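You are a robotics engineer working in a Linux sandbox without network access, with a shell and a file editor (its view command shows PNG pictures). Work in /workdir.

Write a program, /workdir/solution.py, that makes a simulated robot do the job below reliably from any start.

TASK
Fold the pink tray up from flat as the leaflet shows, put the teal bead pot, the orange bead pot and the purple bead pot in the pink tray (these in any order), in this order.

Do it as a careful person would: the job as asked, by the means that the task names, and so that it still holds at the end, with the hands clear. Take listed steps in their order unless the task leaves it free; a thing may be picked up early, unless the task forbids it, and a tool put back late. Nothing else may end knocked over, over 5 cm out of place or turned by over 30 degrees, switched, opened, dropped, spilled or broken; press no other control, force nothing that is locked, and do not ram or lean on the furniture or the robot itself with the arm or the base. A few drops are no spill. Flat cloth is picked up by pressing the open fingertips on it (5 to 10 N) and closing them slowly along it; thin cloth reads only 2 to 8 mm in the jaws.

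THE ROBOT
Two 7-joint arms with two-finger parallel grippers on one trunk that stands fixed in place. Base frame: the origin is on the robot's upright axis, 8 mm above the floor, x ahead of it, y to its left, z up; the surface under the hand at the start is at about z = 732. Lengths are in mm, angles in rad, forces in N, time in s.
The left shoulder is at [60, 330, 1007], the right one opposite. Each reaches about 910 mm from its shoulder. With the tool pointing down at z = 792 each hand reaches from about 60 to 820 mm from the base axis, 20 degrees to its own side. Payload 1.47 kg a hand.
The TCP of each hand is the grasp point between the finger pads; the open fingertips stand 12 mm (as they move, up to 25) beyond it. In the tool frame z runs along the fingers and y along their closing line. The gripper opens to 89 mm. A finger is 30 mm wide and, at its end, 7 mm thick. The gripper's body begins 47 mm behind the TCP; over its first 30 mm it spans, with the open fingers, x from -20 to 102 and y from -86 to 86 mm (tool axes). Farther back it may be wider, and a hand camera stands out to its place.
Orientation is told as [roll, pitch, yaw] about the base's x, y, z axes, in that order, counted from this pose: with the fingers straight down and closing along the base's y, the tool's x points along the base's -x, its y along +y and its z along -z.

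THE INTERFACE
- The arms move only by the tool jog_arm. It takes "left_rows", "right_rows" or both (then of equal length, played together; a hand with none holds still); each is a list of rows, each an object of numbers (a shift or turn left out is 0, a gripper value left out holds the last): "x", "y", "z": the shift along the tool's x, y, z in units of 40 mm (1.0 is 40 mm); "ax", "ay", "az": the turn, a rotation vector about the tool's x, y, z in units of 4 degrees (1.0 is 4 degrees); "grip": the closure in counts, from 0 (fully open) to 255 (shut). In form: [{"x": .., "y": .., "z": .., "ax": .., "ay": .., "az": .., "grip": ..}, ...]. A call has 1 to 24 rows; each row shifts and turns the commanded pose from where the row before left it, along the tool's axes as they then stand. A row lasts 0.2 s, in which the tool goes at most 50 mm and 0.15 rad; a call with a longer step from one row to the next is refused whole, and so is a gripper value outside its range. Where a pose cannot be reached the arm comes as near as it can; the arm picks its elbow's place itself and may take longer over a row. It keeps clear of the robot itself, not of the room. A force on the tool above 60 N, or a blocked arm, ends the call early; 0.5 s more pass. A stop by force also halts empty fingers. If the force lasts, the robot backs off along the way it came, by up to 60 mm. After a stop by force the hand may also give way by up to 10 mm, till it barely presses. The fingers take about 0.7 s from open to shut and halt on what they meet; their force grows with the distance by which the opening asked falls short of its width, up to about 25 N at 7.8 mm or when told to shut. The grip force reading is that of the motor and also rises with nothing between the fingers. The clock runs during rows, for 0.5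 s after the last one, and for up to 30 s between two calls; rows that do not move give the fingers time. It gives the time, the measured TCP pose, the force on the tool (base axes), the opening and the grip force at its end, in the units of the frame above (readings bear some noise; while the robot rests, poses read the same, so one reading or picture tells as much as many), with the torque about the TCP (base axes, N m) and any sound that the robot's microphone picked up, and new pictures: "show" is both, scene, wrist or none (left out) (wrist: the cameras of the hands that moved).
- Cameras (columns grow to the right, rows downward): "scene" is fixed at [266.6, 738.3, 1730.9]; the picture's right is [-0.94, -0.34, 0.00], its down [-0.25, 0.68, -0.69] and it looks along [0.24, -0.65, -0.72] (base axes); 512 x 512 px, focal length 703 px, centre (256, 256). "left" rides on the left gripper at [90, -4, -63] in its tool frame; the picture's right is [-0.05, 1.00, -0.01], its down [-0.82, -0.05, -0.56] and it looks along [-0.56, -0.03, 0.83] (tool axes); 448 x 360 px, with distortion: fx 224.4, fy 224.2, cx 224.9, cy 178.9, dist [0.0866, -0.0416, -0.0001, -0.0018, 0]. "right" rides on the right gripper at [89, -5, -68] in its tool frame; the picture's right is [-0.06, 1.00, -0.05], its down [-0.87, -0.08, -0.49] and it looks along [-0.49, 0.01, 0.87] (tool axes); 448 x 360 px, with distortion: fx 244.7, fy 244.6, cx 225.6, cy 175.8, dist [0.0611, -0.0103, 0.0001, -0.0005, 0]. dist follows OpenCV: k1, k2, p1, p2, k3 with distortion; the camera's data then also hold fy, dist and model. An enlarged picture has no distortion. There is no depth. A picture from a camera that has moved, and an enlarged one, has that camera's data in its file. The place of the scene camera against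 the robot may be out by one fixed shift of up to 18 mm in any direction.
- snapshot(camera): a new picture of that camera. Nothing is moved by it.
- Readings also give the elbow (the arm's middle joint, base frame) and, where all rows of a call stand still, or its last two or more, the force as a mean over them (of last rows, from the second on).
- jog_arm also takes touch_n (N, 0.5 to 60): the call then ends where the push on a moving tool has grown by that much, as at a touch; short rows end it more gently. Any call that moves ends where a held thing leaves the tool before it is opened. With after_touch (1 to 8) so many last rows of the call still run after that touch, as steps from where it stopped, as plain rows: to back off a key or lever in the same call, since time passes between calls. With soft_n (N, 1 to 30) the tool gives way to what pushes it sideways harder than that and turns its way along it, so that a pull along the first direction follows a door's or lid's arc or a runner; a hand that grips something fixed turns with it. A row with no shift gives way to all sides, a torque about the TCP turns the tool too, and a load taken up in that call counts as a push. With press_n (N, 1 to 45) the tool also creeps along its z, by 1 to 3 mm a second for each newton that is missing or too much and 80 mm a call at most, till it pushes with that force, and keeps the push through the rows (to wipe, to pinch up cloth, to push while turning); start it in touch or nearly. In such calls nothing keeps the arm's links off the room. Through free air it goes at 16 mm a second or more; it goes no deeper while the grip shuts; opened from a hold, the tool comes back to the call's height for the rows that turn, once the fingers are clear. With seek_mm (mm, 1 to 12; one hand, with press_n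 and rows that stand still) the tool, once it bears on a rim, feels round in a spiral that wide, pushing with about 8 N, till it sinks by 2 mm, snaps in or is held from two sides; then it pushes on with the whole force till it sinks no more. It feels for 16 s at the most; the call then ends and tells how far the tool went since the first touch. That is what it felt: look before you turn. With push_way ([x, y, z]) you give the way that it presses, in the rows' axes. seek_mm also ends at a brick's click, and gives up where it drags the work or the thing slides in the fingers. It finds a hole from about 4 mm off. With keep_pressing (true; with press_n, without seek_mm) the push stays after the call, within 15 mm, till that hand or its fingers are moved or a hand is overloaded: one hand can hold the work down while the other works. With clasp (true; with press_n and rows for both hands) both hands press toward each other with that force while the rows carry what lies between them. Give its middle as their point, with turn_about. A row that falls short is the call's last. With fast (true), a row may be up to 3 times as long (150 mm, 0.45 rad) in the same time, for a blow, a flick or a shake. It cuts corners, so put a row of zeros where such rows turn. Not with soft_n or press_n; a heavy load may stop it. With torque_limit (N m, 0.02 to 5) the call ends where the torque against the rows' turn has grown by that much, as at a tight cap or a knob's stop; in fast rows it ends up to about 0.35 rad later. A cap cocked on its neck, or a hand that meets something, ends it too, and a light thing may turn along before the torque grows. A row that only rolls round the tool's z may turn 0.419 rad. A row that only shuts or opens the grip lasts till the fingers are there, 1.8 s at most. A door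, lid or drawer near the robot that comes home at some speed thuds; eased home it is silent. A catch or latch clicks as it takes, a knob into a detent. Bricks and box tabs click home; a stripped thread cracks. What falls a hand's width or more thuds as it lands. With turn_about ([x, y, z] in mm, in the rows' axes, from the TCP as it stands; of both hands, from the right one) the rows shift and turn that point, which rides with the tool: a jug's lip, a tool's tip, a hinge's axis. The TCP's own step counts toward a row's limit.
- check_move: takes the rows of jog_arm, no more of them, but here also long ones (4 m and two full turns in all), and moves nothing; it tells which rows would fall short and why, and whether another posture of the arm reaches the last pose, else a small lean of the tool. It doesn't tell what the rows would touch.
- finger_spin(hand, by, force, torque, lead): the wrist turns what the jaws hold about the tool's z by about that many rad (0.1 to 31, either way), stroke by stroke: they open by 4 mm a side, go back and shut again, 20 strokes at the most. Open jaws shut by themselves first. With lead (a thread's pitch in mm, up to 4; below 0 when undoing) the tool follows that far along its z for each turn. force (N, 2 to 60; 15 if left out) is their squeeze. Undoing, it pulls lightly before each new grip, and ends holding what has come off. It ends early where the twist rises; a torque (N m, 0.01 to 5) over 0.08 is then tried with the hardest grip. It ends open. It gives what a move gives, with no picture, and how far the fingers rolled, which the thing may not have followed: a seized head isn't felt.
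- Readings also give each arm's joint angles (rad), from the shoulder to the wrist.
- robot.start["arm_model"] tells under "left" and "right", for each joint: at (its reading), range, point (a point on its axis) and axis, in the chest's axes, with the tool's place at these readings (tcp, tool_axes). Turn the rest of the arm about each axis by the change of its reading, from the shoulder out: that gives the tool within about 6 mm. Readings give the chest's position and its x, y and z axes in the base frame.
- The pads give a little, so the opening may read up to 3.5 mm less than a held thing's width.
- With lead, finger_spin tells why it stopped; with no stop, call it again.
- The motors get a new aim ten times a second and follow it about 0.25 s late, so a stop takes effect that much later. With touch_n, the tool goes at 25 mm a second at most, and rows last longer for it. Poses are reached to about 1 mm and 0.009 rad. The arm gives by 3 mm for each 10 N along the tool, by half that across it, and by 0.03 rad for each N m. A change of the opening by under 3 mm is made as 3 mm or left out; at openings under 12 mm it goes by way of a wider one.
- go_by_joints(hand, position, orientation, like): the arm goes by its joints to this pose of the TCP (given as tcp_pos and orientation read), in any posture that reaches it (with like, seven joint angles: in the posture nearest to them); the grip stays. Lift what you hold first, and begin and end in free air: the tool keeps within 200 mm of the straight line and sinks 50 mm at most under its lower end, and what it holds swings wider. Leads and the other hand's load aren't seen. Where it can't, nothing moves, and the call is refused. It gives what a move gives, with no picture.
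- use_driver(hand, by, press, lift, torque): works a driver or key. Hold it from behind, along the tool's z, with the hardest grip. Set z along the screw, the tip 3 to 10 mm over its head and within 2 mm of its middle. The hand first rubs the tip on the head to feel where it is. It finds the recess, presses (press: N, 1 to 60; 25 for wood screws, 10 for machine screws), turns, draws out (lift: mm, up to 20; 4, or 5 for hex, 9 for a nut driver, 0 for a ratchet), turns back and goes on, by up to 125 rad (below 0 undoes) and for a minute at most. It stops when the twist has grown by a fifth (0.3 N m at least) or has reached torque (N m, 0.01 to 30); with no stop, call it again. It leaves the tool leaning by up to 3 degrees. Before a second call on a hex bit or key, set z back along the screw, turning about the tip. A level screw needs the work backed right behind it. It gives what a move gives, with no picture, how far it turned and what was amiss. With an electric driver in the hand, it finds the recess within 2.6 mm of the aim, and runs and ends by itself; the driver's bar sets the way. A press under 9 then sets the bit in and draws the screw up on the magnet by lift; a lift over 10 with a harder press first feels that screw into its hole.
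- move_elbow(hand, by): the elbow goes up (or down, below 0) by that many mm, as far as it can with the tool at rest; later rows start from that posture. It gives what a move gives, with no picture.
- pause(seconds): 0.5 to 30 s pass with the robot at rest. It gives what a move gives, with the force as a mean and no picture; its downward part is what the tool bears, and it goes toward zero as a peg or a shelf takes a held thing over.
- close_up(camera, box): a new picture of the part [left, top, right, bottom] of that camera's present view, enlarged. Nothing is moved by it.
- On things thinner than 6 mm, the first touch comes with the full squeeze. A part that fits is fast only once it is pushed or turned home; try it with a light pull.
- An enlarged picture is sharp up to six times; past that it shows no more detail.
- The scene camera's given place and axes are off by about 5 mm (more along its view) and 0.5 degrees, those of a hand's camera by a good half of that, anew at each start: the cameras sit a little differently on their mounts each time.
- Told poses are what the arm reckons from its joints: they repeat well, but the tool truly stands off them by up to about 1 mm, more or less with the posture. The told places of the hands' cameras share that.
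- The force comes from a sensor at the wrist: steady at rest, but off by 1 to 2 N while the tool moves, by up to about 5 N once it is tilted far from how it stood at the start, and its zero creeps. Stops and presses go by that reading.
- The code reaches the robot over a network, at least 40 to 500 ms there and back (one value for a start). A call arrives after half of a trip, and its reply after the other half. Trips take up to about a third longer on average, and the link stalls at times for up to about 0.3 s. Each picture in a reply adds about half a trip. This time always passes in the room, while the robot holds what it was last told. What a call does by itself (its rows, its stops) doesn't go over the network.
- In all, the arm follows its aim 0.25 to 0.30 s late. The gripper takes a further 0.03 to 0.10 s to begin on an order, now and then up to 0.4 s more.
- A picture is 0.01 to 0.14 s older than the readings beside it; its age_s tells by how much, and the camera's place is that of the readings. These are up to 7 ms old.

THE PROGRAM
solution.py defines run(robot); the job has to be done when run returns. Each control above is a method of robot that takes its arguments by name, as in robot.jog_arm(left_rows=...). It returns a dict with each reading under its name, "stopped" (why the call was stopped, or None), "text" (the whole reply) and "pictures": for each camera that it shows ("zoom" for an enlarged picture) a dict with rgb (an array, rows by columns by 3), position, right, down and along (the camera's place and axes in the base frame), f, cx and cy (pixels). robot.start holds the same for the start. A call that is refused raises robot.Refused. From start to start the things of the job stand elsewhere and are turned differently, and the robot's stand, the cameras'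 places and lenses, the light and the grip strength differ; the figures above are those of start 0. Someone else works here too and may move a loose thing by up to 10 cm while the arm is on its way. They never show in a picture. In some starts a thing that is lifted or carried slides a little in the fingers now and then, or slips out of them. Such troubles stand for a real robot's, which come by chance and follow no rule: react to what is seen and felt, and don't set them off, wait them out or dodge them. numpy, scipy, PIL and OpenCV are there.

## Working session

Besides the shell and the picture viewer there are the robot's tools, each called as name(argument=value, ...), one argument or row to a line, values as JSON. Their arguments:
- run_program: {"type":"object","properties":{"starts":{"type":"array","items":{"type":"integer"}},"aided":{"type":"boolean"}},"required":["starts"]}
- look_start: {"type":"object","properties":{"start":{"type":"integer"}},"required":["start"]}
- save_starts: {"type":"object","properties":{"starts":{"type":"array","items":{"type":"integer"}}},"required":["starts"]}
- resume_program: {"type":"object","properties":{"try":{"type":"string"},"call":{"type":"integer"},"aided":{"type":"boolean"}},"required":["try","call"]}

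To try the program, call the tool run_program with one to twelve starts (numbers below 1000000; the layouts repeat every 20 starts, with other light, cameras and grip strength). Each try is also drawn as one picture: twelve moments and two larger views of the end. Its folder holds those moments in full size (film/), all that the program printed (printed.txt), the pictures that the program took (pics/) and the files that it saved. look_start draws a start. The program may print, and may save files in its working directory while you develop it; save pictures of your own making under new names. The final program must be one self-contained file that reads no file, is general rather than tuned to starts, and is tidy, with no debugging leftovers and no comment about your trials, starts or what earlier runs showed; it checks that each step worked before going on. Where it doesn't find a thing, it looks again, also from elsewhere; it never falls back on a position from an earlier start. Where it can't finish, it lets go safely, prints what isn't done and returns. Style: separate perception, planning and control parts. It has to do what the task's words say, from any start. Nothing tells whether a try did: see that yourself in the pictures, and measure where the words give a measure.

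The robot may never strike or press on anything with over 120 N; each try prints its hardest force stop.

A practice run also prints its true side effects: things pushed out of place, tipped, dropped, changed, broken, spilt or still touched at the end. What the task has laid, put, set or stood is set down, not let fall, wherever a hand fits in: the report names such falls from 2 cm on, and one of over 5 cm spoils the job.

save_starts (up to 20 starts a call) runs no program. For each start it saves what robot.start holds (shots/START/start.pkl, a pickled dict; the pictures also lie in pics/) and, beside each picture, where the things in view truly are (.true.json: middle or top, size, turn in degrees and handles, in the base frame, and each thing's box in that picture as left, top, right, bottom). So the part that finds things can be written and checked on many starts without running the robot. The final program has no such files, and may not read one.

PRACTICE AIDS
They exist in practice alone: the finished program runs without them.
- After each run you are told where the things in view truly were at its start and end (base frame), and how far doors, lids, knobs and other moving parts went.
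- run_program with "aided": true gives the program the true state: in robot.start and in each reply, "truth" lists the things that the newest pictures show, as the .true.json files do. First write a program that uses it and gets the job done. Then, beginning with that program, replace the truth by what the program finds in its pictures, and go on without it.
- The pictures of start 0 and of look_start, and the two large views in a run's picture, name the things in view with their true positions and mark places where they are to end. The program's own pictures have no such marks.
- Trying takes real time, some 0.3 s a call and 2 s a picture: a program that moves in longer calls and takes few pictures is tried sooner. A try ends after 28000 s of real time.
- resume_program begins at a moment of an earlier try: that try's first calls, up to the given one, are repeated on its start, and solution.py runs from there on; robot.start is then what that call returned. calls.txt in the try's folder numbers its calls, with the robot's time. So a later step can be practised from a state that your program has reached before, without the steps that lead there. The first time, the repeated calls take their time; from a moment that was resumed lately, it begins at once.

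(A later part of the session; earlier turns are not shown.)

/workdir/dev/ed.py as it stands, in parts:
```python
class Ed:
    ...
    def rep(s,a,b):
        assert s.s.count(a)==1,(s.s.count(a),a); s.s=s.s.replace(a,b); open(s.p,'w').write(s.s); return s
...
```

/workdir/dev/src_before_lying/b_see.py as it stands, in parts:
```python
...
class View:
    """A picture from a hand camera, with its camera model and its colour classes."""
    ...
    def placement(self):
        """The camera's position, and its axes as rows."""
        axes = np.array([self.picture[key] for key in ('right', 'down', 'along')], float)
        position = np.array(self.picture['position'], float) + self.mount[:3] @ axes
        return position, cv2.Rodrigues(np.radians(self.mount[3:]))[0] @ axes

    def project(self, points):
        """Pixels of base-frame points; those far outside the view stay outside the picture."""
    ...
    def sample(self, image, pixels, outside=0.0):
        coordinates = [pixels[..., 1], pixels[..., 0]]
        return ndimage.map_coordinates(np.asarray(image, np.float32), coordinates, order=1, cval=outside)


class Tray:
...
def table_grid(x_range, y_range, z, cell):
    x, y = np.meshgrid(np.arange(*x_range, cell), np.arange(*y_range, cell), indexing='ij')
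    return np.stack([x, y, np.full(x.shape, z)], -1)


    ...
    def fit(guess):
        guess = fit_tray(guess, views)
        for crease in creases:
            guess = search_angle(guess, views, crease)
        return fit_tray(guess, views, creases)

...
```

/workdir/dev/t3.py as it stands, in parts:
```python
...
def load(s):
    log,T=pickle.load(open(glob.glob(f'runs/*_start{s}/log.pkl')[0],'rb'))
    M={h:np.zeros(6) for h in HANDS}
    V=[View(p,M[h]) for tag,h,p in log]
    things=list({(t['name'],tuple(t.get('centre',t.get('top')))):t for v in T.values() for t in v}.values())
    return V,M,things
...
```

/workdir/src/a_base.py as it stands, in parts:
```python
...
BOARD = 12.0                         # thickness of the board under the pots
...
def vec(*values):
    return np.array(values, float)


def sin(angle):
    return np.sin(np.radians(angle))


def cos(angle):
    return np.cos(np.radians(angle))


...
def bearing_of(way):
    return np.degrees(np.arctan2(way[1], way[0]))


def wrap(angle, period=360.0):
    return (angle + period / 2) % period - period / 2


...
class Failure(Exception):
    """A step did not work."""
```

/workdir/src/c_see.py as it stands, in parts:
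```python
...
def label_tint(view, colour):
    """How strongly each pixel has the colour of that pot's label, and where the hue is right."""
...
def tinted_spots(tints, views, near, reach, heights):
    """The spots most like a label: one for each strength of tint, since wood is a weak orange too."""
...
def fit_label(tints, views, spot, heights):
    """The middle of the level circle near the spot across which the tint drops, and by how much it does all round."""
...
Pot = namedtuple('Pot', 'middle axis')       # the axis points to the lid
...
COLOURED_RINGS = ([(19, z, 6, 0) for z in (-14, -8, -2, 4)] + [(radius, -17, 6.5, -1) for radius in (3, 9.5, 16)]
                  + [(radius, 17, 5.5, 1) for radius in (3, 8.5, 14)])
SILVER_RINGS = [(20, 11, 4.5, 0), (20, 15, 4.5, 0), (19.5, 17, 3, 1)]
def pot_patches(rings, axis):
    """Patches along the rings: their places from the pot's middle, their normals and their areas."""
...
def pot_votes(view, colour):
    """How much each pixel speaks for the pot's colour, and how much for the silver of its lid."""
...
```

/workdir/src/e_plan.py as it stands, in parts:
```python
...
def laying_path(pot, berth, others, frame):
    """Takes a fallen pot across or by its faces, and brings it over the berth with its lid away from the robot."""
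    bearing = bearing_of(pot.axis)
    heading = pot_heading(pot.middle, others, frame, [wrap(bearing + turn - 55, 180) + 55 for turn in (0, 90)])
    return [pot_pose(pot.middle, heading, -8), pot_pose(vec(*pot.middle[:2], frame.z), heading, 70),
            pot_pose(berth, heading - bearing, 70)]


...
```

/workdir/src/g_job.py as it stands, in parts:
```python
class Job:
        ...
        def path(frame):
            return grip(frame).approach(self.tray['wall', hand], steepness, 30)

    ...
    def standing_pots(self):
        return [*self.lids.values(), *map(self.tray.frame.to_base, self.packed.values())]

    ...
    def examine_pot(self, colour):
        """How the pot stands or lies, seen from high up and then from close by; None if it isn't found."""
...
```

```bash
cd /workdir && cat src/f_arms.py; cat dev/pic.py dev/l5.py; cat dev/tail.py
```

```text
# ======================================================================================
# Control
# ======================================================================================

class Arms:
    """Moves the hands along poses in the base frame and keeps the newest readings."""
    OUT_OF_REACH = 'out of reach'

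    def __init__(self, robot):
        self.robot = robot
        self.reading = robot.start
        self.aim = {hand: self.pose(hand) for hand in HANDS}
        self.models = {hand: ArmModel(robot.start, hand) for hand in HANDS}
        self.mounts = {hand: np.zeros(6) for hand in HANDS}
        self.clicks = 0              # how many the microphone has picked up

    def pose(self, hand):
        axes = Rotation.from_euler('xyz', self.reading[NAME[hand] + '_orientation']).as_matrix() @ upright(180)
        return Pose(vec(*self.reading[NAME[hand] + '_tcp_pos']), axes)

    def width(self, hand):
        return self.reading[NAME[hand] + '_grip_width']

    def view(self, hand):
        self._note(self.robot.snapshot(camera=NAME[hand]))
        return View(self.reading['pictures'][NAME[hand]], self.mounts[hand])

    def _note(self, reply):
        self.reading = {**self.reading, **reply}
        self.clicks += ' '.join(re.findall(r'heard:.*', reply['text'])).count('click')

    def _rows(self, hand, poses):
        rows, last = [], self.aim[hand]
        for pose in poses:
            shift = last.R.T @ (pose.p - last.p) / 40
            turn = np.degrees(Rotation.from_matrix(last.R.T @ pose.R).as_rotvec()) / 4
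            row = dict(zip(('x', 'y', 'z', 'ax', 'ay', 'az'), np.r_[shift, turn].tolist()))
            if pose.width is not None:
                row['grip'] = int(round(255 * (1 - pose.width / OPEN)))
            rows.append(row)
            last = pose
        return rows

    def _play(self, steps, **options):
        """Sends one row for each pose, and tells why the arms stopped, if they did."""
        interruptions = 0
        while any(steps.values()):
            rows = {NAME[hand] + '_rows': self._rows(hand, poses[:24]) for hand, poses in steps.items()}
            self._note(self.robot.jog_arm(**rows, **options))
            stop = self.reading['stopped'] or (self.OUT_OF_REACH if self.OUT_OF_REACH in self.reading['text'] else None)
            for hand, poses in steps.items():
                self.aim[hand] = self.pose(hand) if stop else poses[:24][-1]
            if not stop:
                steps = {hand: poses[24:] for hand, poses in steps.items()}
            elif 'left the tool' in stop and interruptions < 12:     # card that springs off a finger reads so
                interruptions += 1
                row = int(re.search(r'row (\d+)', stop).group(1)) if 'row ' in stop else 24
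                row = min(row, *map(len, steps.values()))
                steps = self._steps({hand: poses[row - 1:] for hand, poses in steps.items()}, 40)
            else:
                return stop
        return None

    def _steps(self, paths, step):
        steps, last = {hand: [] for hand in paths}, dict(self.aim)
        for goals in zip(*paths.values()):
            segments = {hand: Segment(hand, last[hand], goal) for hand, goal in zip(paths, goals)}
            count = max(segment.rows_needed(step) for segment in segments.values())
            for hand, segment in segments.items():
                steps[hand] += [segment.at((index + 1) / count) for index in range(count)]
                last[hand] = segment.end
        return steps

    def reach(self, paths, step=35.0):
        """Goes through the poses of each hand's path together, at most step in a row, as far as the arms reach."""
        stop = self._play(self._steps(paths, step))
        if stop not in (None, self.OUT_OF_REACH):
            raise Failure(f'a move {stop}')

    def move(self, paths, step=35.0):
        """The same, but the hands have to arrive, except for what the arms give under a load."""
        self.reach(paths, step)
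        for hand, path in paths.items():
            if not (close(self.aim[hand], path[-1], 8) and close(self.pose(hand), path[-1], 20)):
                raise Failure(f'the {NAME[hand]} hand fell short of its goal')

    def swing(self, hand, goal):
        """Through free air by the joints, which also sets the elbow upright again."""
        orientation = Rotation.from_matrix(goal.R @ upright(180).T).as_euler('xyz')
        angles = self.models[hand].refine(posture(hand, goal), goal)
        try:
            self._note(self.robot.go_by_joints(hand=NAME[hand], position=goal.p.tolist(),
                                               orientation=orientation.tolist(), like=angles.tolist()))
        except self.robot.Refused:
            self.reach({hand: [goal]})
        self.aim[hand] = self.pose(hand)

    def travel(self, goals, floor):
        """From free air to the goals, or as near as the arms come, crossing no lower than the height floor."""
        starts = {hand: self.pose(hand) for hand in goals}
        self.aim.update(starts)
        crossing = [hand for hand, goal in goals.items() if not close(goal, starts[hand], 20)]
        self.reach({hand: [raised(starts[hand], max(floor - starts[hand].p[2], 0))] for hand in crossing})
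        for hand in sorted(crossing, key=lambda hand: hand * (starts[hand].p[1] - goals[hand].p[1])):
            self.swing(hand, raised(goals[hand], max(floor - goals[hand].p[2], 0)))
        self.reach({hand: [goal] for hand, goal in goals.items()})
        self.aim.update({hand: self.pose(hand) for hand in goals})

    def grip(self, hand, width):
        self._play({hand: [self.aim[hand]._replace(width=width)]})
        return self.width(hand)

    def lower(self, hand, depth, force=3.0):
        """Lowers the hand gently, and tells whether it met something on the way."""
        steps = self._steps({hand: [raised(self.aim[hand], -depth)._replace(width=None)]}, 2 * force / 3)
        return self._play(steps, touch_n=force) not in (None, self.OUT_OF_REACH)

    def press(self, hand, force):
        """Leaves the hand pressing down."""
        pose = self.aim[hand]._replace(width=None)
        self._play({hand: [pose] * 6}, press_n=force, keep_pressing=True, push_way=(-pose.R[2]).tolist())

    def ease_off(self, hand):
        """Lifts a pressing hand off its work."""
        self.aim[hand] = self.pose(hand)
        self._play(self._steps({hand: [raised(self.aim[hand], 24)]}, 4))
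        self.aim[hand] = self.pose(hand)

    def go_home(self):
        """Lifts both hands over everything on the table and takes them home."""
        self.travel(HOME, HOME[LEFT].p[2])

import sys,pickle,numpy as np,cv2
ims=[]
for a in sys.argv[1:]:
    run,ns=a.split(':'); log=pickle.load(open(f'/workdir/runs/{run}/views.pkl','rb'))
    for n in ns.split(','):
        n,*i=n.split('.'); l=[l for l in log if l[1]==int(n)][0]
        for k,(p,m) in enumerate(l[4]):
            if i and k!=int(i[0]): continue
            im=np.ascontiguousarray(np.array(p['rgb'],np.uint8)[...,::-1]); cv2.putText(im,f'{run[-3:]}:{n}.{k}',(4,14),0,.5,(0,255,255)); ims.append(im)
c=min(3,len(ims))
while len(ims)%c: ims.append(ims[0]*0)
cv2.imwrite('/workdir/dev/m.png',np.vstack([np.hstack(ims[i:i+c]) for i in range(0,len(ims),c)]))
exec(open('/workdir/dev/kin.py').read())
import sys
from multiprocessing import Pool
np.set_printoptions(precision=0)
_f=fit_pot
def fit_pot(*a):
    global SC
    r=_f(*a); SC=r[1]; return r
L=[(d[-3:],l) for d in sorted(glob.glob('runs/073_*')) for l in pickle.load(open(d+'/views.pkl','rb')) if l[0]=='pot' and l[5]]
def one(i):
    d,l=L[i]; T=TableMap.__new__(TableMap); T.inset=l[7]; T.distance=l[7]*0+9
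    r=find_pot(l[2],[View(p,m) for p,m in l[4]],T,None,*l[3])
    t=min(l[5],key=lambda t:np.linalg.norm((r.middle if r and l[3][1]>100 else l[3][0])-t['centre']))
    if not r: return (d,l[1],l[2][0],l[3][1],l[6],None,round(SC),t['foot_top_z'])
    return (d,l[1],l[2][0],l[3][1],l[6],(r.middle-t['centre'],round(r.axis[2]),round(wrap(bearing_of(r.axis)-l[6][1]))),round(SC),t['foot_top_z'])
R=Pool(4).map(one,range(len(L)))
ok=[r for r in R if r[5] and (r[3]>100 and np.abs(r[5][0]).max()<20 or np.abs(r[5][0]).max()<4.5 and r[5][1]==r[4][0] and abs(r[5][2])<12)]
for r in R:
    if not any(r is o for o in ok): print(*r[:5],*(r[5] or ['None']),r[6],r[7][0])
print(len(ok),len(R),{c:sorted(r[6] for r in ok if r[2]==c)[:5] for c in 'top'})

import pickle,traceback,functools
np.set_printoptions(precision=1,suppress=True,linewidth=200)
MODEL={'left': {'at': [0.85539, -0.22218, -0.3721, 2.06438, -0.08343, 1.28578, -2.62532], 'range': [[-3.05433, 3.05433], [-2.02458, 2.05949], [-3.05433, 3.05433], [-0.05236, 3.15905], [-3.05433, 3.05433], [-1.65806, 3.10669], [-3.05433, 3.05433]], 'point': [[60.0, 330.0, 0.0], [60.0, 330.0, 0.0], [17.7, 378.7, 285.8], [63.3, 355.2, 296.6], [371.4, 188.2, 274.3], [371.4, 188.2, 274.3], [437.5, 150.8, 177.3]], 'axis': [[0.0, 0.0, -1.0], [0.7549, 0.6559, 0.0], [0.1445, -0.1663, -0.9754], [0.4706, 0.8787, -0.0801], [-0.835, 0.4729, 0.2813], [0.4928, 0.8702, -0.0001], [0.0002, 0.0, 1.0]], 'slides': [False, False, False, False, False, False, False], 'tcp': [437.5, 150.8, 27.5], 'tool_axes': [[-1.0, -0.0009, 0.0002], [-0.0009, 1.0, 0.0], [-0.0002, 0.0, -1.0]]}, 'right': {'at': [-1.29818, -0.23719, 1.11945, 2.11848, 0.23527, 1.13883, 2.851], 'range': [[-3.05433, 3.05433], [-2.02458, 2.05949], [-3.05433, 3.05433], [-0.05236, 3.15905], [-3.05433, 3.05433], [-1.65806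, 3.10669], [-3.05433, 3.05433]], 'point': [[60.0, -330.0, 0.0], [60.0, -330.0, 0.0], [41.5, -263.7, 284.8], [93.0, -272.4, 290.2], [426.4, -353.0, 215.3], [426.4, -353.0, 215.3], [499.3, -374.7, 118.3]], 'axis': [[0.0, 0.0, 1.0], [0.963, 0.2693, 0.0], [-0.0633, 0.2262, 0.972], [0.1845, 0.9598, -0.2114], [0.8703, -0.2595, -0.4186], [0.2858, 0.9583, 0.0002], [0.0002, 0.0002, -1.0]], 'slides': [False, False, False, False, False, False, False], 'tcp': [499.3, -374.7, -31.5], 'tool_axes': [[-1.0, -0.0008, -0.0002], [-0.0008, 1.0, 0.0002], [0.0002, 0.0002, -1.0]]}}
class Spy:
    def __init__(s,robot): s.r=robot; s.start={'arm_model':MODEL,**robot.start}; s.Refused=robot.Refused; s.n=0; s.ey=(0,0); s.T={}; s.pots=[]; s.log=[]
    def __getattr__(s,k):
        def call(**kw):
            r=getattr(s.r,k)(**kw); s.n+=1
            if k=='snapshot':
                for t in r.get('truth') or []: t['n']=s.n; s.T[t['name']]=t
                s.full=[t for t in r.get('truth') or [] if t['name']=='bead pot']
                s.pots=[t['centre'][:2]+[t['foot_top_z'][1]] for t in r.get('truth') or [] if t['name']=='bead pot']
            if r.get('stopped') and 'as much as was asked' not in r['stopped']: print('  STOP',s.n,r['stopped'][:90])
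            for l in r['text'].split('\n'):
                if re.search('sound|heard|click|thud|leant|out of reach|struck|knock',l): print('  SOUND',s.n,l[:90])
            if 'right_joint angles' in r:
                q=r['right_joint angles']; X=ArmModel(s.start,RIGHT).forward(np.array(q))[2][1,3]; m=round(min(r['right_elbow'][1]-110*X-45*np.sqrt(max(1-X*X,0)),-385+293*np.sin(q[1])*np.sin(q[0])))
                if k!='snapshot': s.log.append(('q',s.n,k,m,q,r['left_joint angles'],kw.get('hand'),kw.get('like'),r['right_tcp_pos']))
                if s.n>3: s.ey=min(s.ey,(m,s.n))
            return r
        return call
    def state(s,tray):
        t=s.T.get('pink tray')
        if not t: return ''
        F=Frame(*t['centre'][:2],tray.frame.z,t['yaw']%180-90); flip=-1 if abs(wrap(t['yaw']+90))>90 else 1
        out=[]
        for k,v in s.T.items():
            if 'now' in v and v['n']>=s.n-1 and abs(v['now'])>1.5:
                e='RL'[(1 if 'left' in k else -1)*flip>0] if 'left' in k or 'right' in k else ''
                w='nf'[(1 if 'back' in k else -1)*flip>0] if 'back' in k or 'front' in k else ''
                out.append(('e' if 'ear' in k else 'o' if 'outer' in k else 'i' if 'inner' in k else 't' if 'top' in k else 'w')+w+e+'%.0f'%v['now'])
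        return f"err{(np.array(tray.frame)-F)[[0,1,3]]} "+' '.join(sorted(out))
def short(tray):
    nm=lambda k:'p' if k=='page' else k[0][0]+('nf'[k[1]>0] if k[0] in('wall','ear') else '')+('RL'[k[-1]>0] if k[0]!='wall' else '')
    return lambda cr:' '.join(nm(k)+'%.0f'%tray[k] for k in cr)
_track=track_tray
def track_tray(tray,views,creases=()):
    r=_track(tray,views,creases); SPY.log.append(('track',SPY.n,tuple(tray.frame),tray.angles,[(v.picture,v.mount.copy()) for v in views],list(creases),dict(SPY.T)))
    print('  ',SPY.n,'see', 'NONE' if r is None else f"{np.array(r.frame)[[0,1,3]]} {r.agreement(views):.2f} {short(r)(creases)} | {SPY.state(r)}")
    return r
_lid=find_lid
def find_lid(colour,views,*a):
    r=_lid(colour,views,*a); SPY.log.append(('lid',SPY.n,colour,a,[(v.picture,v.mount.copy()) for v in views],SPY.pots))
    e=min((r-p for p in SPY.pots),key=np.linalg.norm) if r is not None and SPY.pots else ''
    print('  ',SPY.n,'lid',colour,r,e); return r
_pot=find_pot
LABEL=[None]
def find_pot(colour,views,table,board,*a):
    r=_pot(colour,views,table,board,*a); SPY.log.append(('pot',SPY.n,colour,a,[(v.picture,v.mount.copy()) for v in views],SPY.full,LABEL[0],table.inset))
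    t=min(SPY.full,key=lambda t:np.linalg.norm((r.middle if r else a[0])-t['centre'])) if SPY.full else None
    print('  ',SPY.n,'pot',colour,r and (str(r.middle),round(r.axis[2]),round(bearing_of(r.axis))),t and (t['centre'],t['foot_top_z'],t['yaw']),LABEL[0]); return r
_board=find_board
def find_board(*a):
    r=_board(*a); t=SPY.T.get('pot board'); print('  ',SPY.n,'board',r and (r.middle[:2],r.axis[:2],round(r.half_length),round(r.half_width)),t and t['centre']); return r
def traced(cls,name,res=False):
    f=getattr(cls,name)
    def g(self,*a,**k):
        if not res: print(SPY.n,name,*[x for x in a if isinstance(x,(int,str))])
        r=f(self,*a,**k)
        if res and (name!='grip' or a[1]==0): print("  ",SPY.n,name,getattr(a[0],"end",a[0]),np.round(r*1,1),SPY.state(self.tray) if name=="roll_end" else "")
        return r
    setattr(cls,name,g)
for n in "survey slide_blank turn_page crease_wall take_wall fold_ears raise_end square_walls free_blank close_end pack_pots pick_pot set_pot_down stand_pot shift_pot".split():
    if hasattr(Job,n): traced(Job,n)
traced(Job,"roll_end",True); traced(Job,"press_tabs_home",True); traced(Job,'feel_level',True); traced(Arms,'grip',True)
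_run=globals().get('run')
def run(robot):
    global SPY
    SPY=Spy(robot)
    try:
        if 'main' in globals(): main(SPY)
        elif _run: _run(SPY)
        else:
            job=Job(SPY)
            for name,step in job.steps(): step()
            print('DONE')
    except Exception as e:
        print('FAILED',SPY.n,repr(e),[f.name for f in traceback.extract_tb(e.__traceback__)][1:])
        for c in ('scene','left','right'): robot.snapshot(camera=c)
        r=robot.pause(seconds=.5); print(*[np.array(r[h+k]) for h in ('left','right') for k in ('_tcp_pos','_joint angles')])
    print('ELBOW',getattr(SPY,'ey',0))
    pickle.dump(SPY.log,open('views.pkl','wb'))
    print(' '*2500)

def resumed(robot):
    job=Job(robot); job.tray=Tray(Frame(*STATE['frame']),STATE['angles'])
    for h in HANDS: job.arms.mounts[h][:]=STATE['mounts'][h]
    job.board=Board(vec(*STATE['board']),vec(0,1,0),125,40)
    if 'table' in STATE:
        import zlib,base64; job.table=TableMap.__new__(TableMap); job.table.inset,job.table.distance,b=pickle.loads(zlib.decompress(base64.b64decode(STATE['table'])))
        job.table.inset=np.array(job.table.inset,float); job.table.distance=np.array(job.table.distance,float); job.board=Board(vec(*b[0]),vec(*b[1]),*b[2:])
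    return job
def peek(job,tag='',cam='scene',h=None):
    SPY.snapshot(camera=cam); a=job.arms
    print('  ',SPY.n,tag,SPY.state(job.tray),*([] if h is None else ['F',np.array(a.reading[NAME[h]+'_ft_force']),'e',a.pose(h).p-a.aim[h].p,'w',a.width(h)]))
def peeking(job):
    mv=job.arms.move
    def move(paths,**k):
        mv(paths,**k); h=list(paths)[-1]
        if 'step' in k:
            SPY.snapshot(camera=NAME[h]); a=job.arms; other='LR'[h>0]
            print('     ',SPY.n,' '.join(x for x in SPY.state(job.tray).split(' ') if other not in x),'F',np.array(a.reading[NAME[h]+'_ft_force']))
    job.arms.move=move
```

View /workdir/runs/075_start161/film.png

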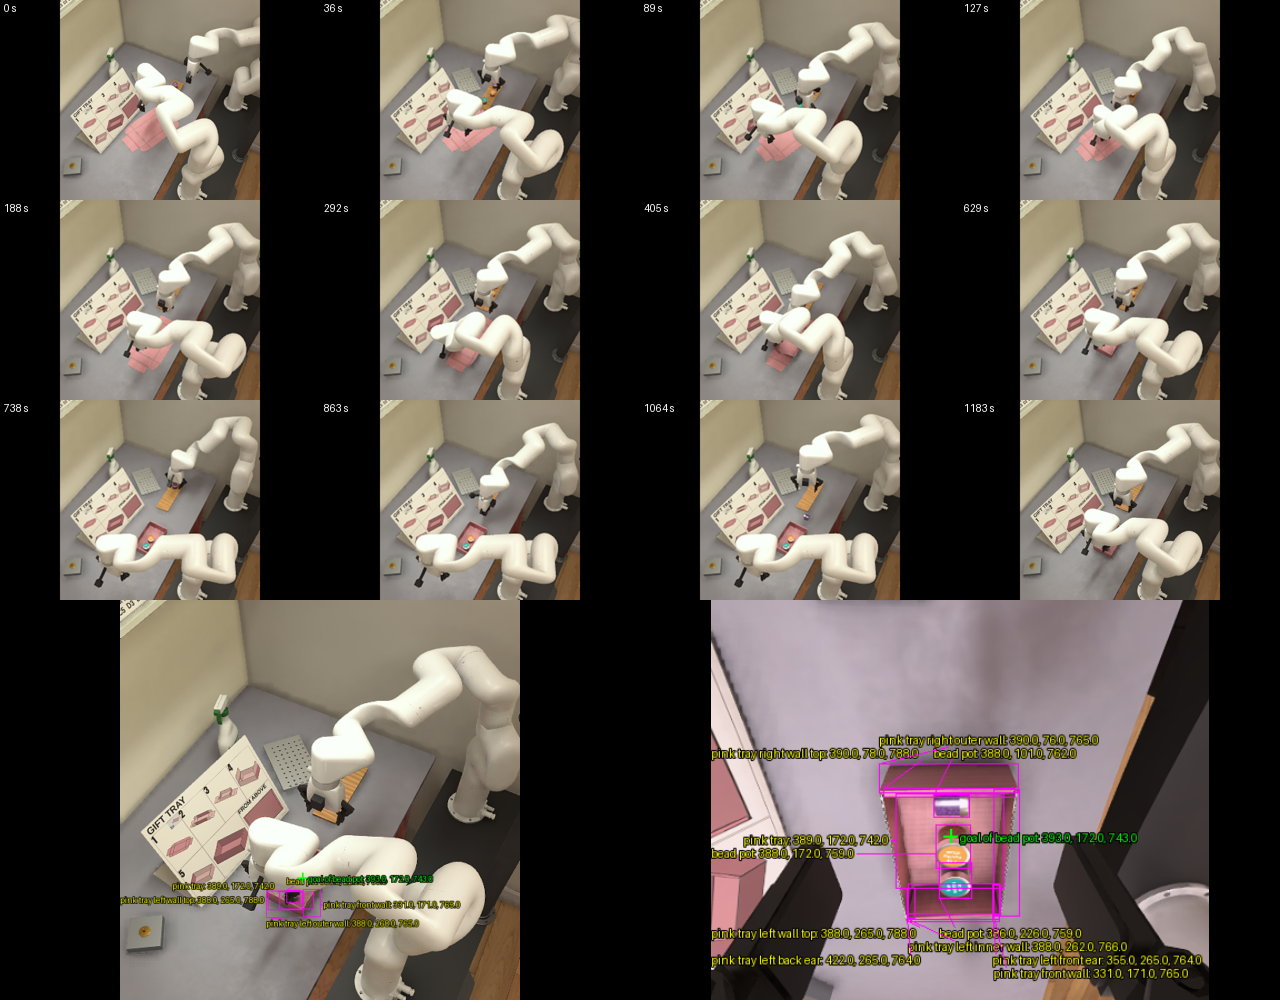

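```bash
cd /workdir && python3 dev/pic.py 075_start161:93,128,194 && echo ok
```

```text
ok
```

View /workdir/dev/m.png

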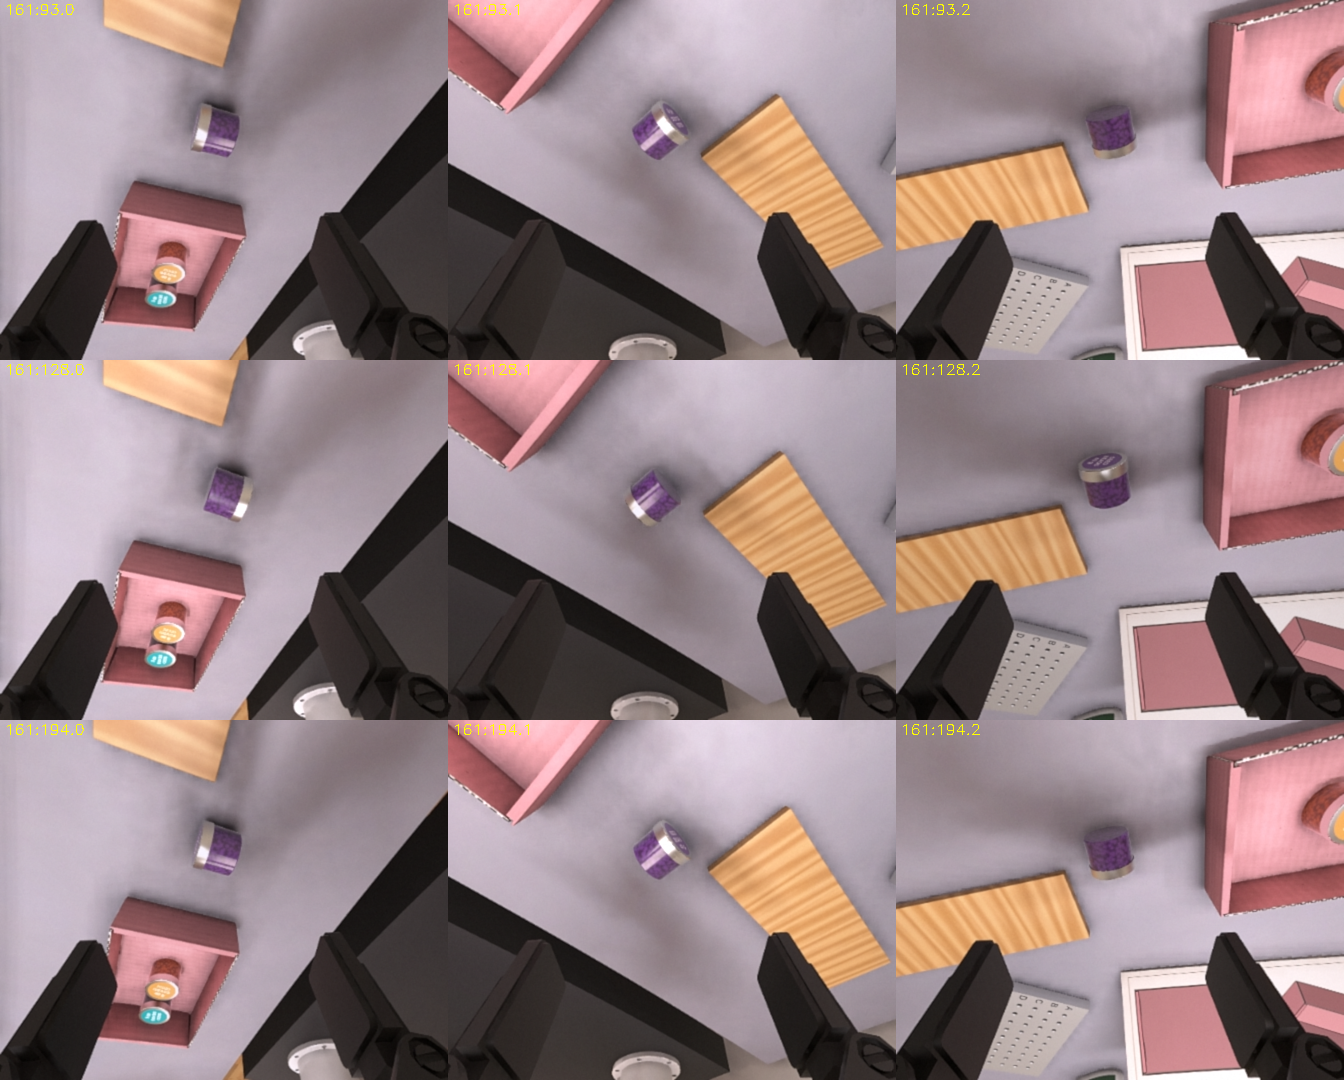

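```bash
cd /workdir && sed -n 1,75p src/b_see.py; cat dev/kin.py; cat > dev/l6.py <<'E'
exec(open('/workdir/dev/kin.py').read())
L=[l for l in pickle.load(open('runs/075_start161/views.pkl','rb')) if l[0]=='pot' and l[1] in (93,128)]
rows=[]
for l in L:
    for p,m in l[4]:
        v=View(p,m); c,s=pot_votes(v,l[2]); u,w=v.project(np.array(l[5][0]['centre'] if 0 else min(l[5],key=lambda t:abs(t['centre'][1]+9))['centre'])).astype(int)
        sl=np.s_[w-50:w+50,u-50:u+50]
        slope=ndimage.gaussian_gradient_magnitude(np.log(v.rgb.sum(axis=2)),1.0)
        g=lambda a,lo,hi:np.repeat(np.clip((a[sl]-lo)/(hi-lo)*255,0,255)[...,None],3,2)
        rows.append(np.vstack([np.array(p['rgb'])[sl][...,::-1],g(c,-1,1),g(s,-1,1),g(slope,0,.08),g(v.redness,-.4,.4),g(v.blueness,-.4,.4)]))
cv2.imwrite('dev/m.png',cv2.resize(np.hstack(rows).astype(np.uint8),None,fx=2,fy=2,interpolation=0))
E
python3 dev/l6.py
```

```text
# ======================================================================================
# Perception
# ======================================================================================

class View:
    """A picture from a hand camera, with its camera model and its colour classes."""

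    def __init__(self, picture, mount):
        self.picture = picture
        self.mount = mount           # shift and turn of the camera on its bracket; shared per hand
        self.rgb = cv2.GaussianBlur(np.asarray(picture['rgb'], np.float32), (0, 0), 0.7) + 4
        self.height, self.width = self.rgb.shape[:2]
        self._classify()

    def _classify(self):
        red, green, blue = np.moveaxis(self.rgb, 2, 0)
        redness, blueness = np.log(red / green), np.log(blue / green)
        burnt = red > 253            # overexposed, so redder than it reads
        grey = (green > 70) & ~burnt & (np.abs(redness) < 0.14) & (np.abs(blueness) < 0.2)
        if grey.any():               # colours count from the table's, which takes out the cast
            redness -= np.median(redness[grey])
            blueness -= np.median(blueness[grey])
        self.table_level = np.median(green[grey]) if grey.any() else 150.0
        self.redness, self.blueness = redness, blueness
        self.dark = self.rgb.max(axis=2) < 0.45 * self.table_level
        self.pink = (~self.dark & (redness > np.where(burnt, 0.07, 0.11))
                     & (blueness > -0.35 * redness) & (blueness < 0.6 * redness))
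        self.neutral = ~self.dark & ~self.pink & (np.hypot(redness, blueness) < 0.11)
        self.wood = ~self.dark & (redness > 0.05) & (blueness < -0.2)
        self.vote = np.where(self.pink, 1, np.where(self.dark | burnt & self.neutral, 0, -1)).astype(np.float32)

    def placement(self):
        """The camera's position, and its axes as rows."""
        axes = np.array([self.picture[key] for key in ('right', 'down', 'along')], float)
        position = np.array(self.picture['position'], float) + self.mount[:3] @ axes
        return position, cv2.Rodrigues(np.radians(self.mount[3:]))[0] @ axes

    def project(self, points):
        """Pixels of base-frame points; those far outside the view stay outside the picture."""
        position, axes = self.placement()
        local = (np.asarray(points, float) - position) @ axes.T
        depth = np.maximum(local[..., 2], 1e-3)
        x, y = np.clip(local[..., 0] / depth, -8, 8), np.clip(local[..., 1] / depth, -8, 8)
        k1, k2, p1, p2, k3 = self.picture.get('dist', (0, 0, 0, 0, 0))
        r2 = np.minimum(x * x + y * y, 2.0)
        radial = 1 + r2 * (k1 + r2 * (k2 + r2 * k3))
        u = x * radial + 2 * p1 * x * y + p2 * (r2 + 2 * x * x)
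        v = y * radial + p1 * (r2 + 2 * y * y) + 2 * p2 * x * y
        f = self.picture['f']
        return np.stack([self.picture['cx'] + f * u, self.picture['cy'] + self.picture.get('fy', f) * v], -1) - 0.5

    def contains(self, pixels, margin=0):
        return np.all((pixels >= margin) & (pixels <= vec(self.width, self.height) - 1 - margin), axis=-1)

    def sample(self, image, pixels, outside=0.0):
        coordinates = [pixels[..., 1], pixels[..., 0]]
        return ndimage.map_coordinates(np.asarray(image, np.float32), coordinates, order=1, cval=outside)


class Tray:
    """The tray's frame and the angles of its creases (0 is flat, 90 is folded).

    Creases are named ('wall', wall), ('ear', wall, end), ('outer', end) and ('roll', end), which
    stands for each of the two along the top of an end. 'page' is how far the base is turned up
    while the far wall lies on the table.
    """

    def __init__(self, frame, angles=None):
        self.frame = frame
        self.angles = dict(angles or {})

    def __getitem__(self, crease):
        return self.angles.get(crease, 0.0)

    def changed(self, angles=None, frame=None):
import pickle,glob,numpy as np
exec(''.join(open(f).read() for f in sorted(glob.glob('/workdir/src/*.py'))))
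Rot=Rotation
np.set_printoptions(precision=2,suppress=True,linewidth=200)
src=open('/workdir/dev/lib0.py').read(); exec(src[src.index('class Kin'):src.index('def _joints')])
S0=pickle.load(open('/workdir/shots/0/start.pkl','rb')); K={h:Kin(S0,NAME[h]) for h in HANDS}
```

View /workdir/dev/m.png

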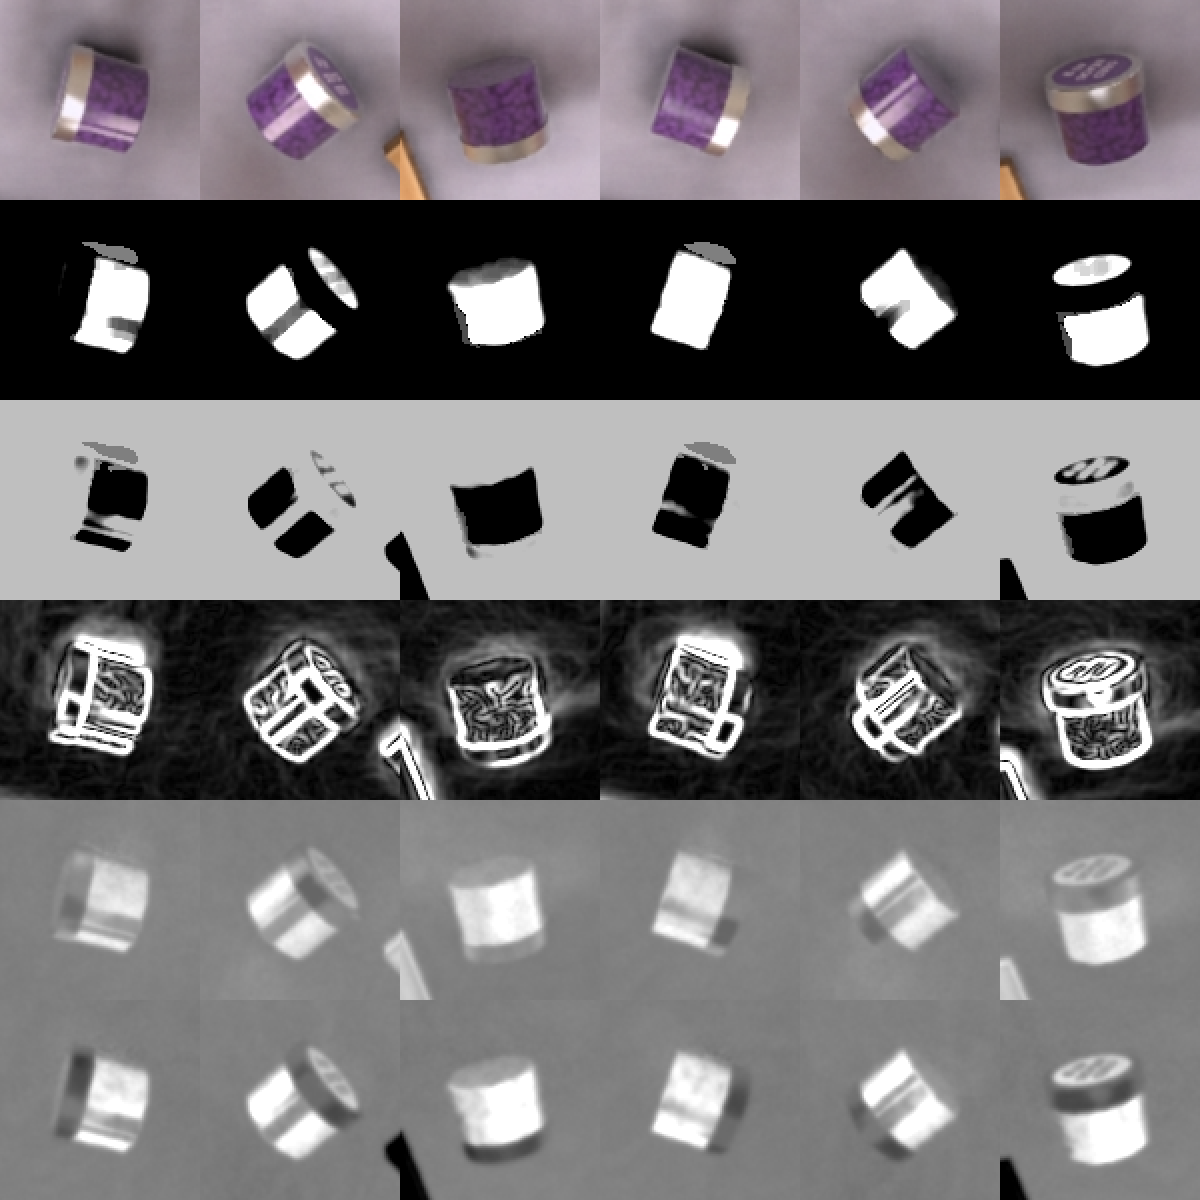

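```bash
cd /workdir && cat > dev/l7.py <<'E'
exec(open('/workdir/dev/kin.py').read())
import sys
from multiprocessing import Pool
np.set_printoptions(precision=0)
L=[(d[-3:],list(l)) for d in sorted(glob.glob('runs/073_*')) for l in pickle.load(open(d+'/views.pkl','rb')) if l[0]=='pot' and l[5] and l[3][1]<100]
lab={25:176,59:37,93:6,128:184,194:5}
for l in pickle.load(open('runs/075_start161/views.pkl','rb')):
    if l[0]=='pot' and l[1] in lab: l=list(l); l[6]=(0,lab[l[1]]); L.append(('161',l))
def margin(votes,views,spot,label):
    def best_place(pot, reach, cell):
        middles = pot.middle + table_grid((-reach, reach + 1), (-reach, reach + 1), 0, cell).reshape(-1, 3)
        parts, score = [pot_patches(rings, pot.axis) for rings in (COLOURED_RINGS, SILVER_RINGS)], 0
        for view, images in zip(views, votes):
            sight = view.placement()[0] - pot.middle
            for image, (points, normals, areas) in zip(images, parts):
                facing = normals @ sight / np.linalg.norm(sight)
                weights = areas * (facing - 0.35)
                score = score + view.sample(image, view.project(middles[:, None] + points[weights > 0])) @ weights[weights > 0]
        return pot._replace(middle=middles[score.argmax()]), score.max() / len(views)
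    axes = [vec(0, 0, 1), vec(0, 0, -1)] + [vec(cos(angle), sin(angle), 0) for angle in range(0, 360, 20)]
    F=[best_place(Pot(spot + vec(0, 0, floor + 20 - 3 * abs(axis[2])), axis),21,3.) for floor in (0, BOARD) for axis in axes]
    good=lambda p: round(p.axis[2])==label[0] and (label[0] or abs(wrap(bearing_of(p.axis)-label[1]))<45)
    g=max(s for p,s in F if good(p)); return round(g),round(g-max(s for p,s in F if not good(p)))
def votes2(view,colour,P):
    tint, hue = (view.redness - 0.22, view.wood) if colour == 'orange' else label_tint(view, colour)
    coloured = np.clip((ndimage.grey_closing(tint * hue, 5) - P['t']) / 0.1, -1, 1)
    silver = np.clip((P['n'] - np.hypot(view.redness, view.blueness)) / 0.1, -1, P['top'])
    if P['b']:
        slope=ndimage.gaussian_gradient_magnitude(np.log(view.rgb.sum(axis=2)),1.0)
        silver=np.minimum(silver,np.clip(ndimage.grey_closing(slope,P['k'])/P['b']-1,-1,1))
    may_hide = np.where(view.dark, 0, np.where(view.pink, 0.4, 1))
    return np.maximum(coloured, -may_hide), silver * may_hide
base=dict(t=.16,n=.22,top=.5,b=0,k=9)
PS=[{**base,**d} for d in eval(sys.argv[1])]
def one(i):
    d,l=L[i]; views=[View(p,m) for p,m in l[4]]
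    t=min(l[5],key=lambda t:np.linalg.norm(l[3][0]-t['centre']))
    return [margin([votes2(v,l[2],P) for v in views],views,vec(*t['centre'][:2],l[3][0][2]),l[6]) for P in PS]
R=np.array(Pool(4).map(one,range(len(L))))
for k,P in enumerate(PS):
    o=np.argsort(R[:,k,1])[:9]
    print(P,'\n  ',' '.join(f"{L[i][0]}:{L[i][1][1]}{L[i][1][2][0]}{L[i][1][6][0]}={R[i,k,1]}({R[i,k,0]})" for i in o),np.median(R[:,k,1]))
E
time python3 dev/l7.py "[{},dict(b=.02),dict(b=.03),dict(b=.02,top=1,n=.27),dict(b=.03,top=1,n=.27),dict(b=.03,top=1,n=.27,t=.12),dict(b=.03,top=1,n=.27,t=.12,k=13),dict(t=.12)]"
```

```text
{'t': 0.16, 'n': 0.22, 'top': 0.5, 'b': 0, 'k': 9} 
   168:305o1=-44(-120) 168:327o1=-42(-170) 161:93p0=-29(404) 161:128p0=-10(464) 161:194p0=-5(428) 173:75p1=1(504) 165:451o0=11(350) 168:559p1=37(431) 168:406o0=40(298) 90.0
{'t': 0.16, 'n': 0.22, 'top': 0.5, 'b': 0.02, 'k': 9} 
   168:327o1=-27(-201) 168:305o1=-5(-120) 173:75p1=1(504) 165:451o0=11(350) 168:559p1=37(431) 168:97t1=43(439) 168:383o0=48(265) 168:637p0=50(427) 168:349o0=50(266) 102.0
{'t': 0.16, 'n': 0.22, 'top': 0.5, 'b': 0.03, 'k': 9} 
   168:327o1=-15(-207) 173:75p1=-3(501) 165:451o0=10(350) 168:305o1=16(-120) 168:559p1=33(427) 168:97t1=39(435) 168:383o0=45(262) 168:637p0=50(426) 173:97p1=53(456) 102.5
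{'t': 0.16, 'n': 0.27, 'top': 1, 'b': 0.02, 'k': 9} 
   168:272t-1=-11(497) 168:327o1=-7(-132) 168:305o1=21(-43) 165:296t-1=33(422) 168:293t-1=34(398) 168:504o-1=50(250) 165:274t-1=52(647) 168:196t0=75(500) 168:119t0=77(497) 137.0
{'t': 0.16, 'n': 0.27, 'top': 1, 'b': 0.03, 'k': 9} 
   168:327o1=6(-146) 168:272t-1=9(496) 165:296t-1=42(422) 168:305o1=43(-47) 168:293t-1=51(398) 168:196t0=66(481) 165:274t-1=73(647) 168:174t0=77(447) 168:504o-1=79(249) 137.5
{'t': 0.12, 'n': 0.27, 'top': 1, 'b': 0.03, 'k': 9} 
   168:272t-1=31(541) 168:305o1=38(36) 168:327o1=42(-58) 165:296t-1=44(433) 168:293t-1=56(433) 168:196t0=66(496) 168:174t0=68(470) 173:75p1=71(615) 165:451o0=73(460) 133.5
{'t': 0.12, 'n': 0.27, 'top': 1, 'b': 0.03, 'k': 13} 
   168:272t-1=16(541) 168:293t-1=36(433) 168:305o1=38(37) 165:296t-1=39(433) 168:327o1=39(-57) 165:274t-1=67(655) 168:174t0=69(475) 168:196t0=69(502) 173:75p1=72(616) 138.0
{'t': 0.12, 'n': 0.22, 'top': 0.5, 'b': 0, 'k': 9} 
   168:305o1=-41(-37) 161:93p0=-21(439) 173:75p1=-19(526) 168:327o1=-16(-82) 161:128p0=-8(482) 161:194p0=2(459) 165:451o0=5(391) 173:97p1=25(511) 168:383o0=29(328) 84.0
real	1m2.100s
user	1m56.591s
sys	0m2.089s
```

```bash
cd /workdir && python3 dev/l7.py "[dict(b=.04,top=1,n=.27,t=.12),dict(b=.03,top=1,n=.27,t=.10),dict(b=.03,top=.75,n=.27,t=.12),dict(b=.03,top=1,n=.27,t=.12,k=7),dict(b=.03,top=1,n=.24,t=.12,k=7)]"
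cat > dev/l8.py <<'E'
exec(open('/workdir/dev/kin.py').read())
from multiprocessing import Pool
L=[(d[5:8]+d[-3:],l) for d in sorted(glob.glob('runs/069_*')+glob.glob('runs/07[245]_*')) for l in pickle.load(open(d+'/views.pkl','rb')) if l[0]=='lid' and l[3][1]==150]
def one(i):
    d,l=L[i]; views=[View(p,m) for p,m in l[4]]; near,reach,heights=l[3]
    tints, hues = zip(*(label_tint(view, l[2]) for view in views))
    spots = tinted_spots(np.multiply(tints, hues), views, near, reach, heights)
    lid, edge = max((fit_label(tints, views, spot, heights) for spot in spots), key=lambda fit: fit[1], default=(None, 0))
    return round(float(edge),2),d,l[1],l[2][0]
print(sorted(Pool(4).map(one,range(len(L))))[:16],len(L))
E
python3 dev/l8.py
```

```text
{'t': 0.12, 'n': 0.27, 'top': 1, 'b': 0.04, 'k': 9} 
   168:305o1=29(22) 168:327o1=39(-78) 168:196t0=48(468) 168:272t-1=49(541) 173:75p1=52(596) 165:451o0=53(439) 168:174t0=54(442) 165:296t-1=56(433) 168:293t-1=72(433) 129.0
{'t': 0.1, 'n': 0.27, 'top': 1, 'b': 0.03, 'k': 9} 
   168:305o1=32(74) 168:272t-1=41(563) 165:296t-1=44(436) 168:327o1=51(-12) 168:293t-1=59(447) 173:75p1=62(623) 168:174t0=65(478) 165:451o0=68(475) 168:196t0=68(501) 136.0
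{'t': 0.12, 'n': 0.27, 'top': 0.75, 'b': 0.03, 'k': 9} 
   168:305o1=35(17) 173:75p1=36(581) 168:327o1=38(-77) 165:296t-1=51(433) 168:272t-1=52(541) 165:451o0=53(439) 168:196t0=54(467) 168:174t0=63(446) 168:449o0=63(401) 117.0
{'t': 0.12, 'n': 0.27, 'top': 1, 'b': 0.03, 'k': 7} 
   168:305o1=33(30) 168:327o1=40(-62) 168:272t-1=44(541) 165:296t-1=47(433) 168:196t0=56(483) 168:174t0=62(457) 168:293t-1=64(433) 168:449o0=65(402) 165:451o0=66(453) 129.0
{'t': 0.12, 'n': 0.24, 'top': 1, 'b': 0.03, 'k': 7} 
   168:305o1=26(11) 168:327o1=28(-79) 165:451o0=48(435) 173:75p1=52(597) 168:272t-1=55(541) 168:449o0=55(392) 168:196t0=67(481) 168:383o0=69(369) 168:174t0=72(448) 125.0
[(0.12, '075161', 239, 'p'), (0.14, '075161', 239, 'o'), (0.16, '072161', 518, 'o'), (0.18, '069178', 400, 'o'), (0.19, '072199', 388, 'o'), (0.19, '074198', 172, 'o'), (0.21, '069179', 364, 'o'), (0.22, '069145', 358, 'o'), (0.23, '072161', 518, 'p'), (0.23, '072171', 359, 'o'), (0.24, '069148', 359, 'o'), (0.24, '069151', 358, 'o'), (0.24, '069157', 379, 'o'), (0.24, '072155', 386, 'o'), (0.25, '069156', 458, 'o'), (0.26, '069137', 365, 'o')] 45
```

```bash
cd /workdir && python3 - <<'E'
import sys; sys.path.insert(0,'/workdir/dev')
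from ed import Ed
b=Ed('b')
b.rep('''    def placement(self):''','''    def contrast(self):
        """How fast the brightness changes at each pixel."""
        return ndimage.gaussian_gradient_magnitude(np.log(self.rgb.sum(axis=2)), 1.0)

    def placement(self):''')
c=Ed('c')
c.rep('''        slope = ndimage.gaussian_gradient_magnitude(np.log(view.rgb.sum(axis=2)), 1.0)
        areas, _ = ndimage.label((slope < 0.012)''','''        areas, _ = ndimage.label((view.contrast() < 0.012)''')
c.rep('''5) - 0.16) / 0.1, -1, 1)
    silver = np.clip((0.22 - np.hypot(view.redness, view.blueness)) / 0.1, -1, 0.5)
''','''5) - 0.12) / 0.1, -1, 1)
    grey = (0.27 - np.hypot(view.redness, view.blueness)) / 0.1
    shiny = ndimage.grey_closing(view.contrast(), 7) / 0.03 - 1       # the table is grey too, but even
    silver = np.minimum(grey, shiny).clip(-1, 1)
''')
g=Ed('g')
g.rep('''        for _ in range(6):
            pot = self.examine_pot(colour)''','''        for _ in range(9):
            pot = self.examine_pot(colour)''')
g.rep('''laying_path(pot, berth, self.standing_pots(), frame))
''','''laying_path(pot, berth, self.standing_pots(), frame))
        raise Failure(f'the {colour} pot fell over and could not be stood up again')
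''')
E
cat dev/ed.py; python3 dev/l5.py; cat dev/x14.py dev/mk.sh dev/sum.sh
```

```text
class Ed:
    def __init__(s,n):
        import glob; s.p=glob.glob(f'/workdir/src/{n}_*.py')[0]; s.s=open(s.p).read()
    def rep(s,a,b):
        assert s.s.count(a)==1,(s.s.count(a),a); s.s=s.s.replace(a,b); open(s.p,'w').write(s.s); return s
    def between(s,a,b,new):
        assert s.s.count(a)==1,(s.s.count(a),a); i=s.s.index(a); j=s.s.index(b,i) if b else len(s.s); s.s=s.s[:i]+new+s.s[j:]; open(s.p,'w').write(s.s); return s
165 528 o 70 (-1, 0) [  1.  -5. -12.] -1 0 411 761.0
168 327 o 70 (1, 0) None -59 744.0
168 525 o 70 (-1, 0) [  2.  -3. -14.] -1 0 305 755.0
168 694 p 270 (0, 75) None 17 755.0
72 76 {'t': [268, 450, 469, 478, 484], 'o': [53, 245, 250, 330, 390], 'p': [338, 482, 493, 495, 501]}
def main(robot):
    job=resumed(robot); a=job.arms
    col,packed=('orange',[]) if STATE['frame'][1]<150 else ('purple',['teal','orange'])
    for c,y in zip(packed,(54,0)): job.packed[c]=vec(0,y,36)
    a.reach({RIGHT: [raised(a.aim[RIGHT], 70)]}, step=20)
    job.stand_pot(col); job.pack_pots(); print('DONE')
#!/bin/bash
cd /workdir; cat src/*.py dev/tail.py "$@" > solution.py; python3 -c "import solution"
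#!/bin/bash
cd /workdir; date; r=${1:-$(ls runs | tail -1 | cut -c1-3)}
for d in runs/${r}_*; do echo "== ${d#runs/} $(grep -E 'STOP|SOUND|Stopped|FAILED|NONE|None|is folded|ELBOW' $d/printed.txt | sed 's/stopped in //; s/; the comm.*//; s/the held thing left the tool/LEFT/; s/heard: //; s/SOUND //; s/^ *//; s/The tray is folded.*/OK/; s/click, click/cc/' | cut -c1-70 | tr '\n' '|') pg$(grep -c turn_page $d/printed.txt) tw$(grep -c take_wall $d/printed.txt) ro$(grep -c roll_end $d/printed.txt) pk$(grep -c pick_pot $d/printed.txt)"; done
```

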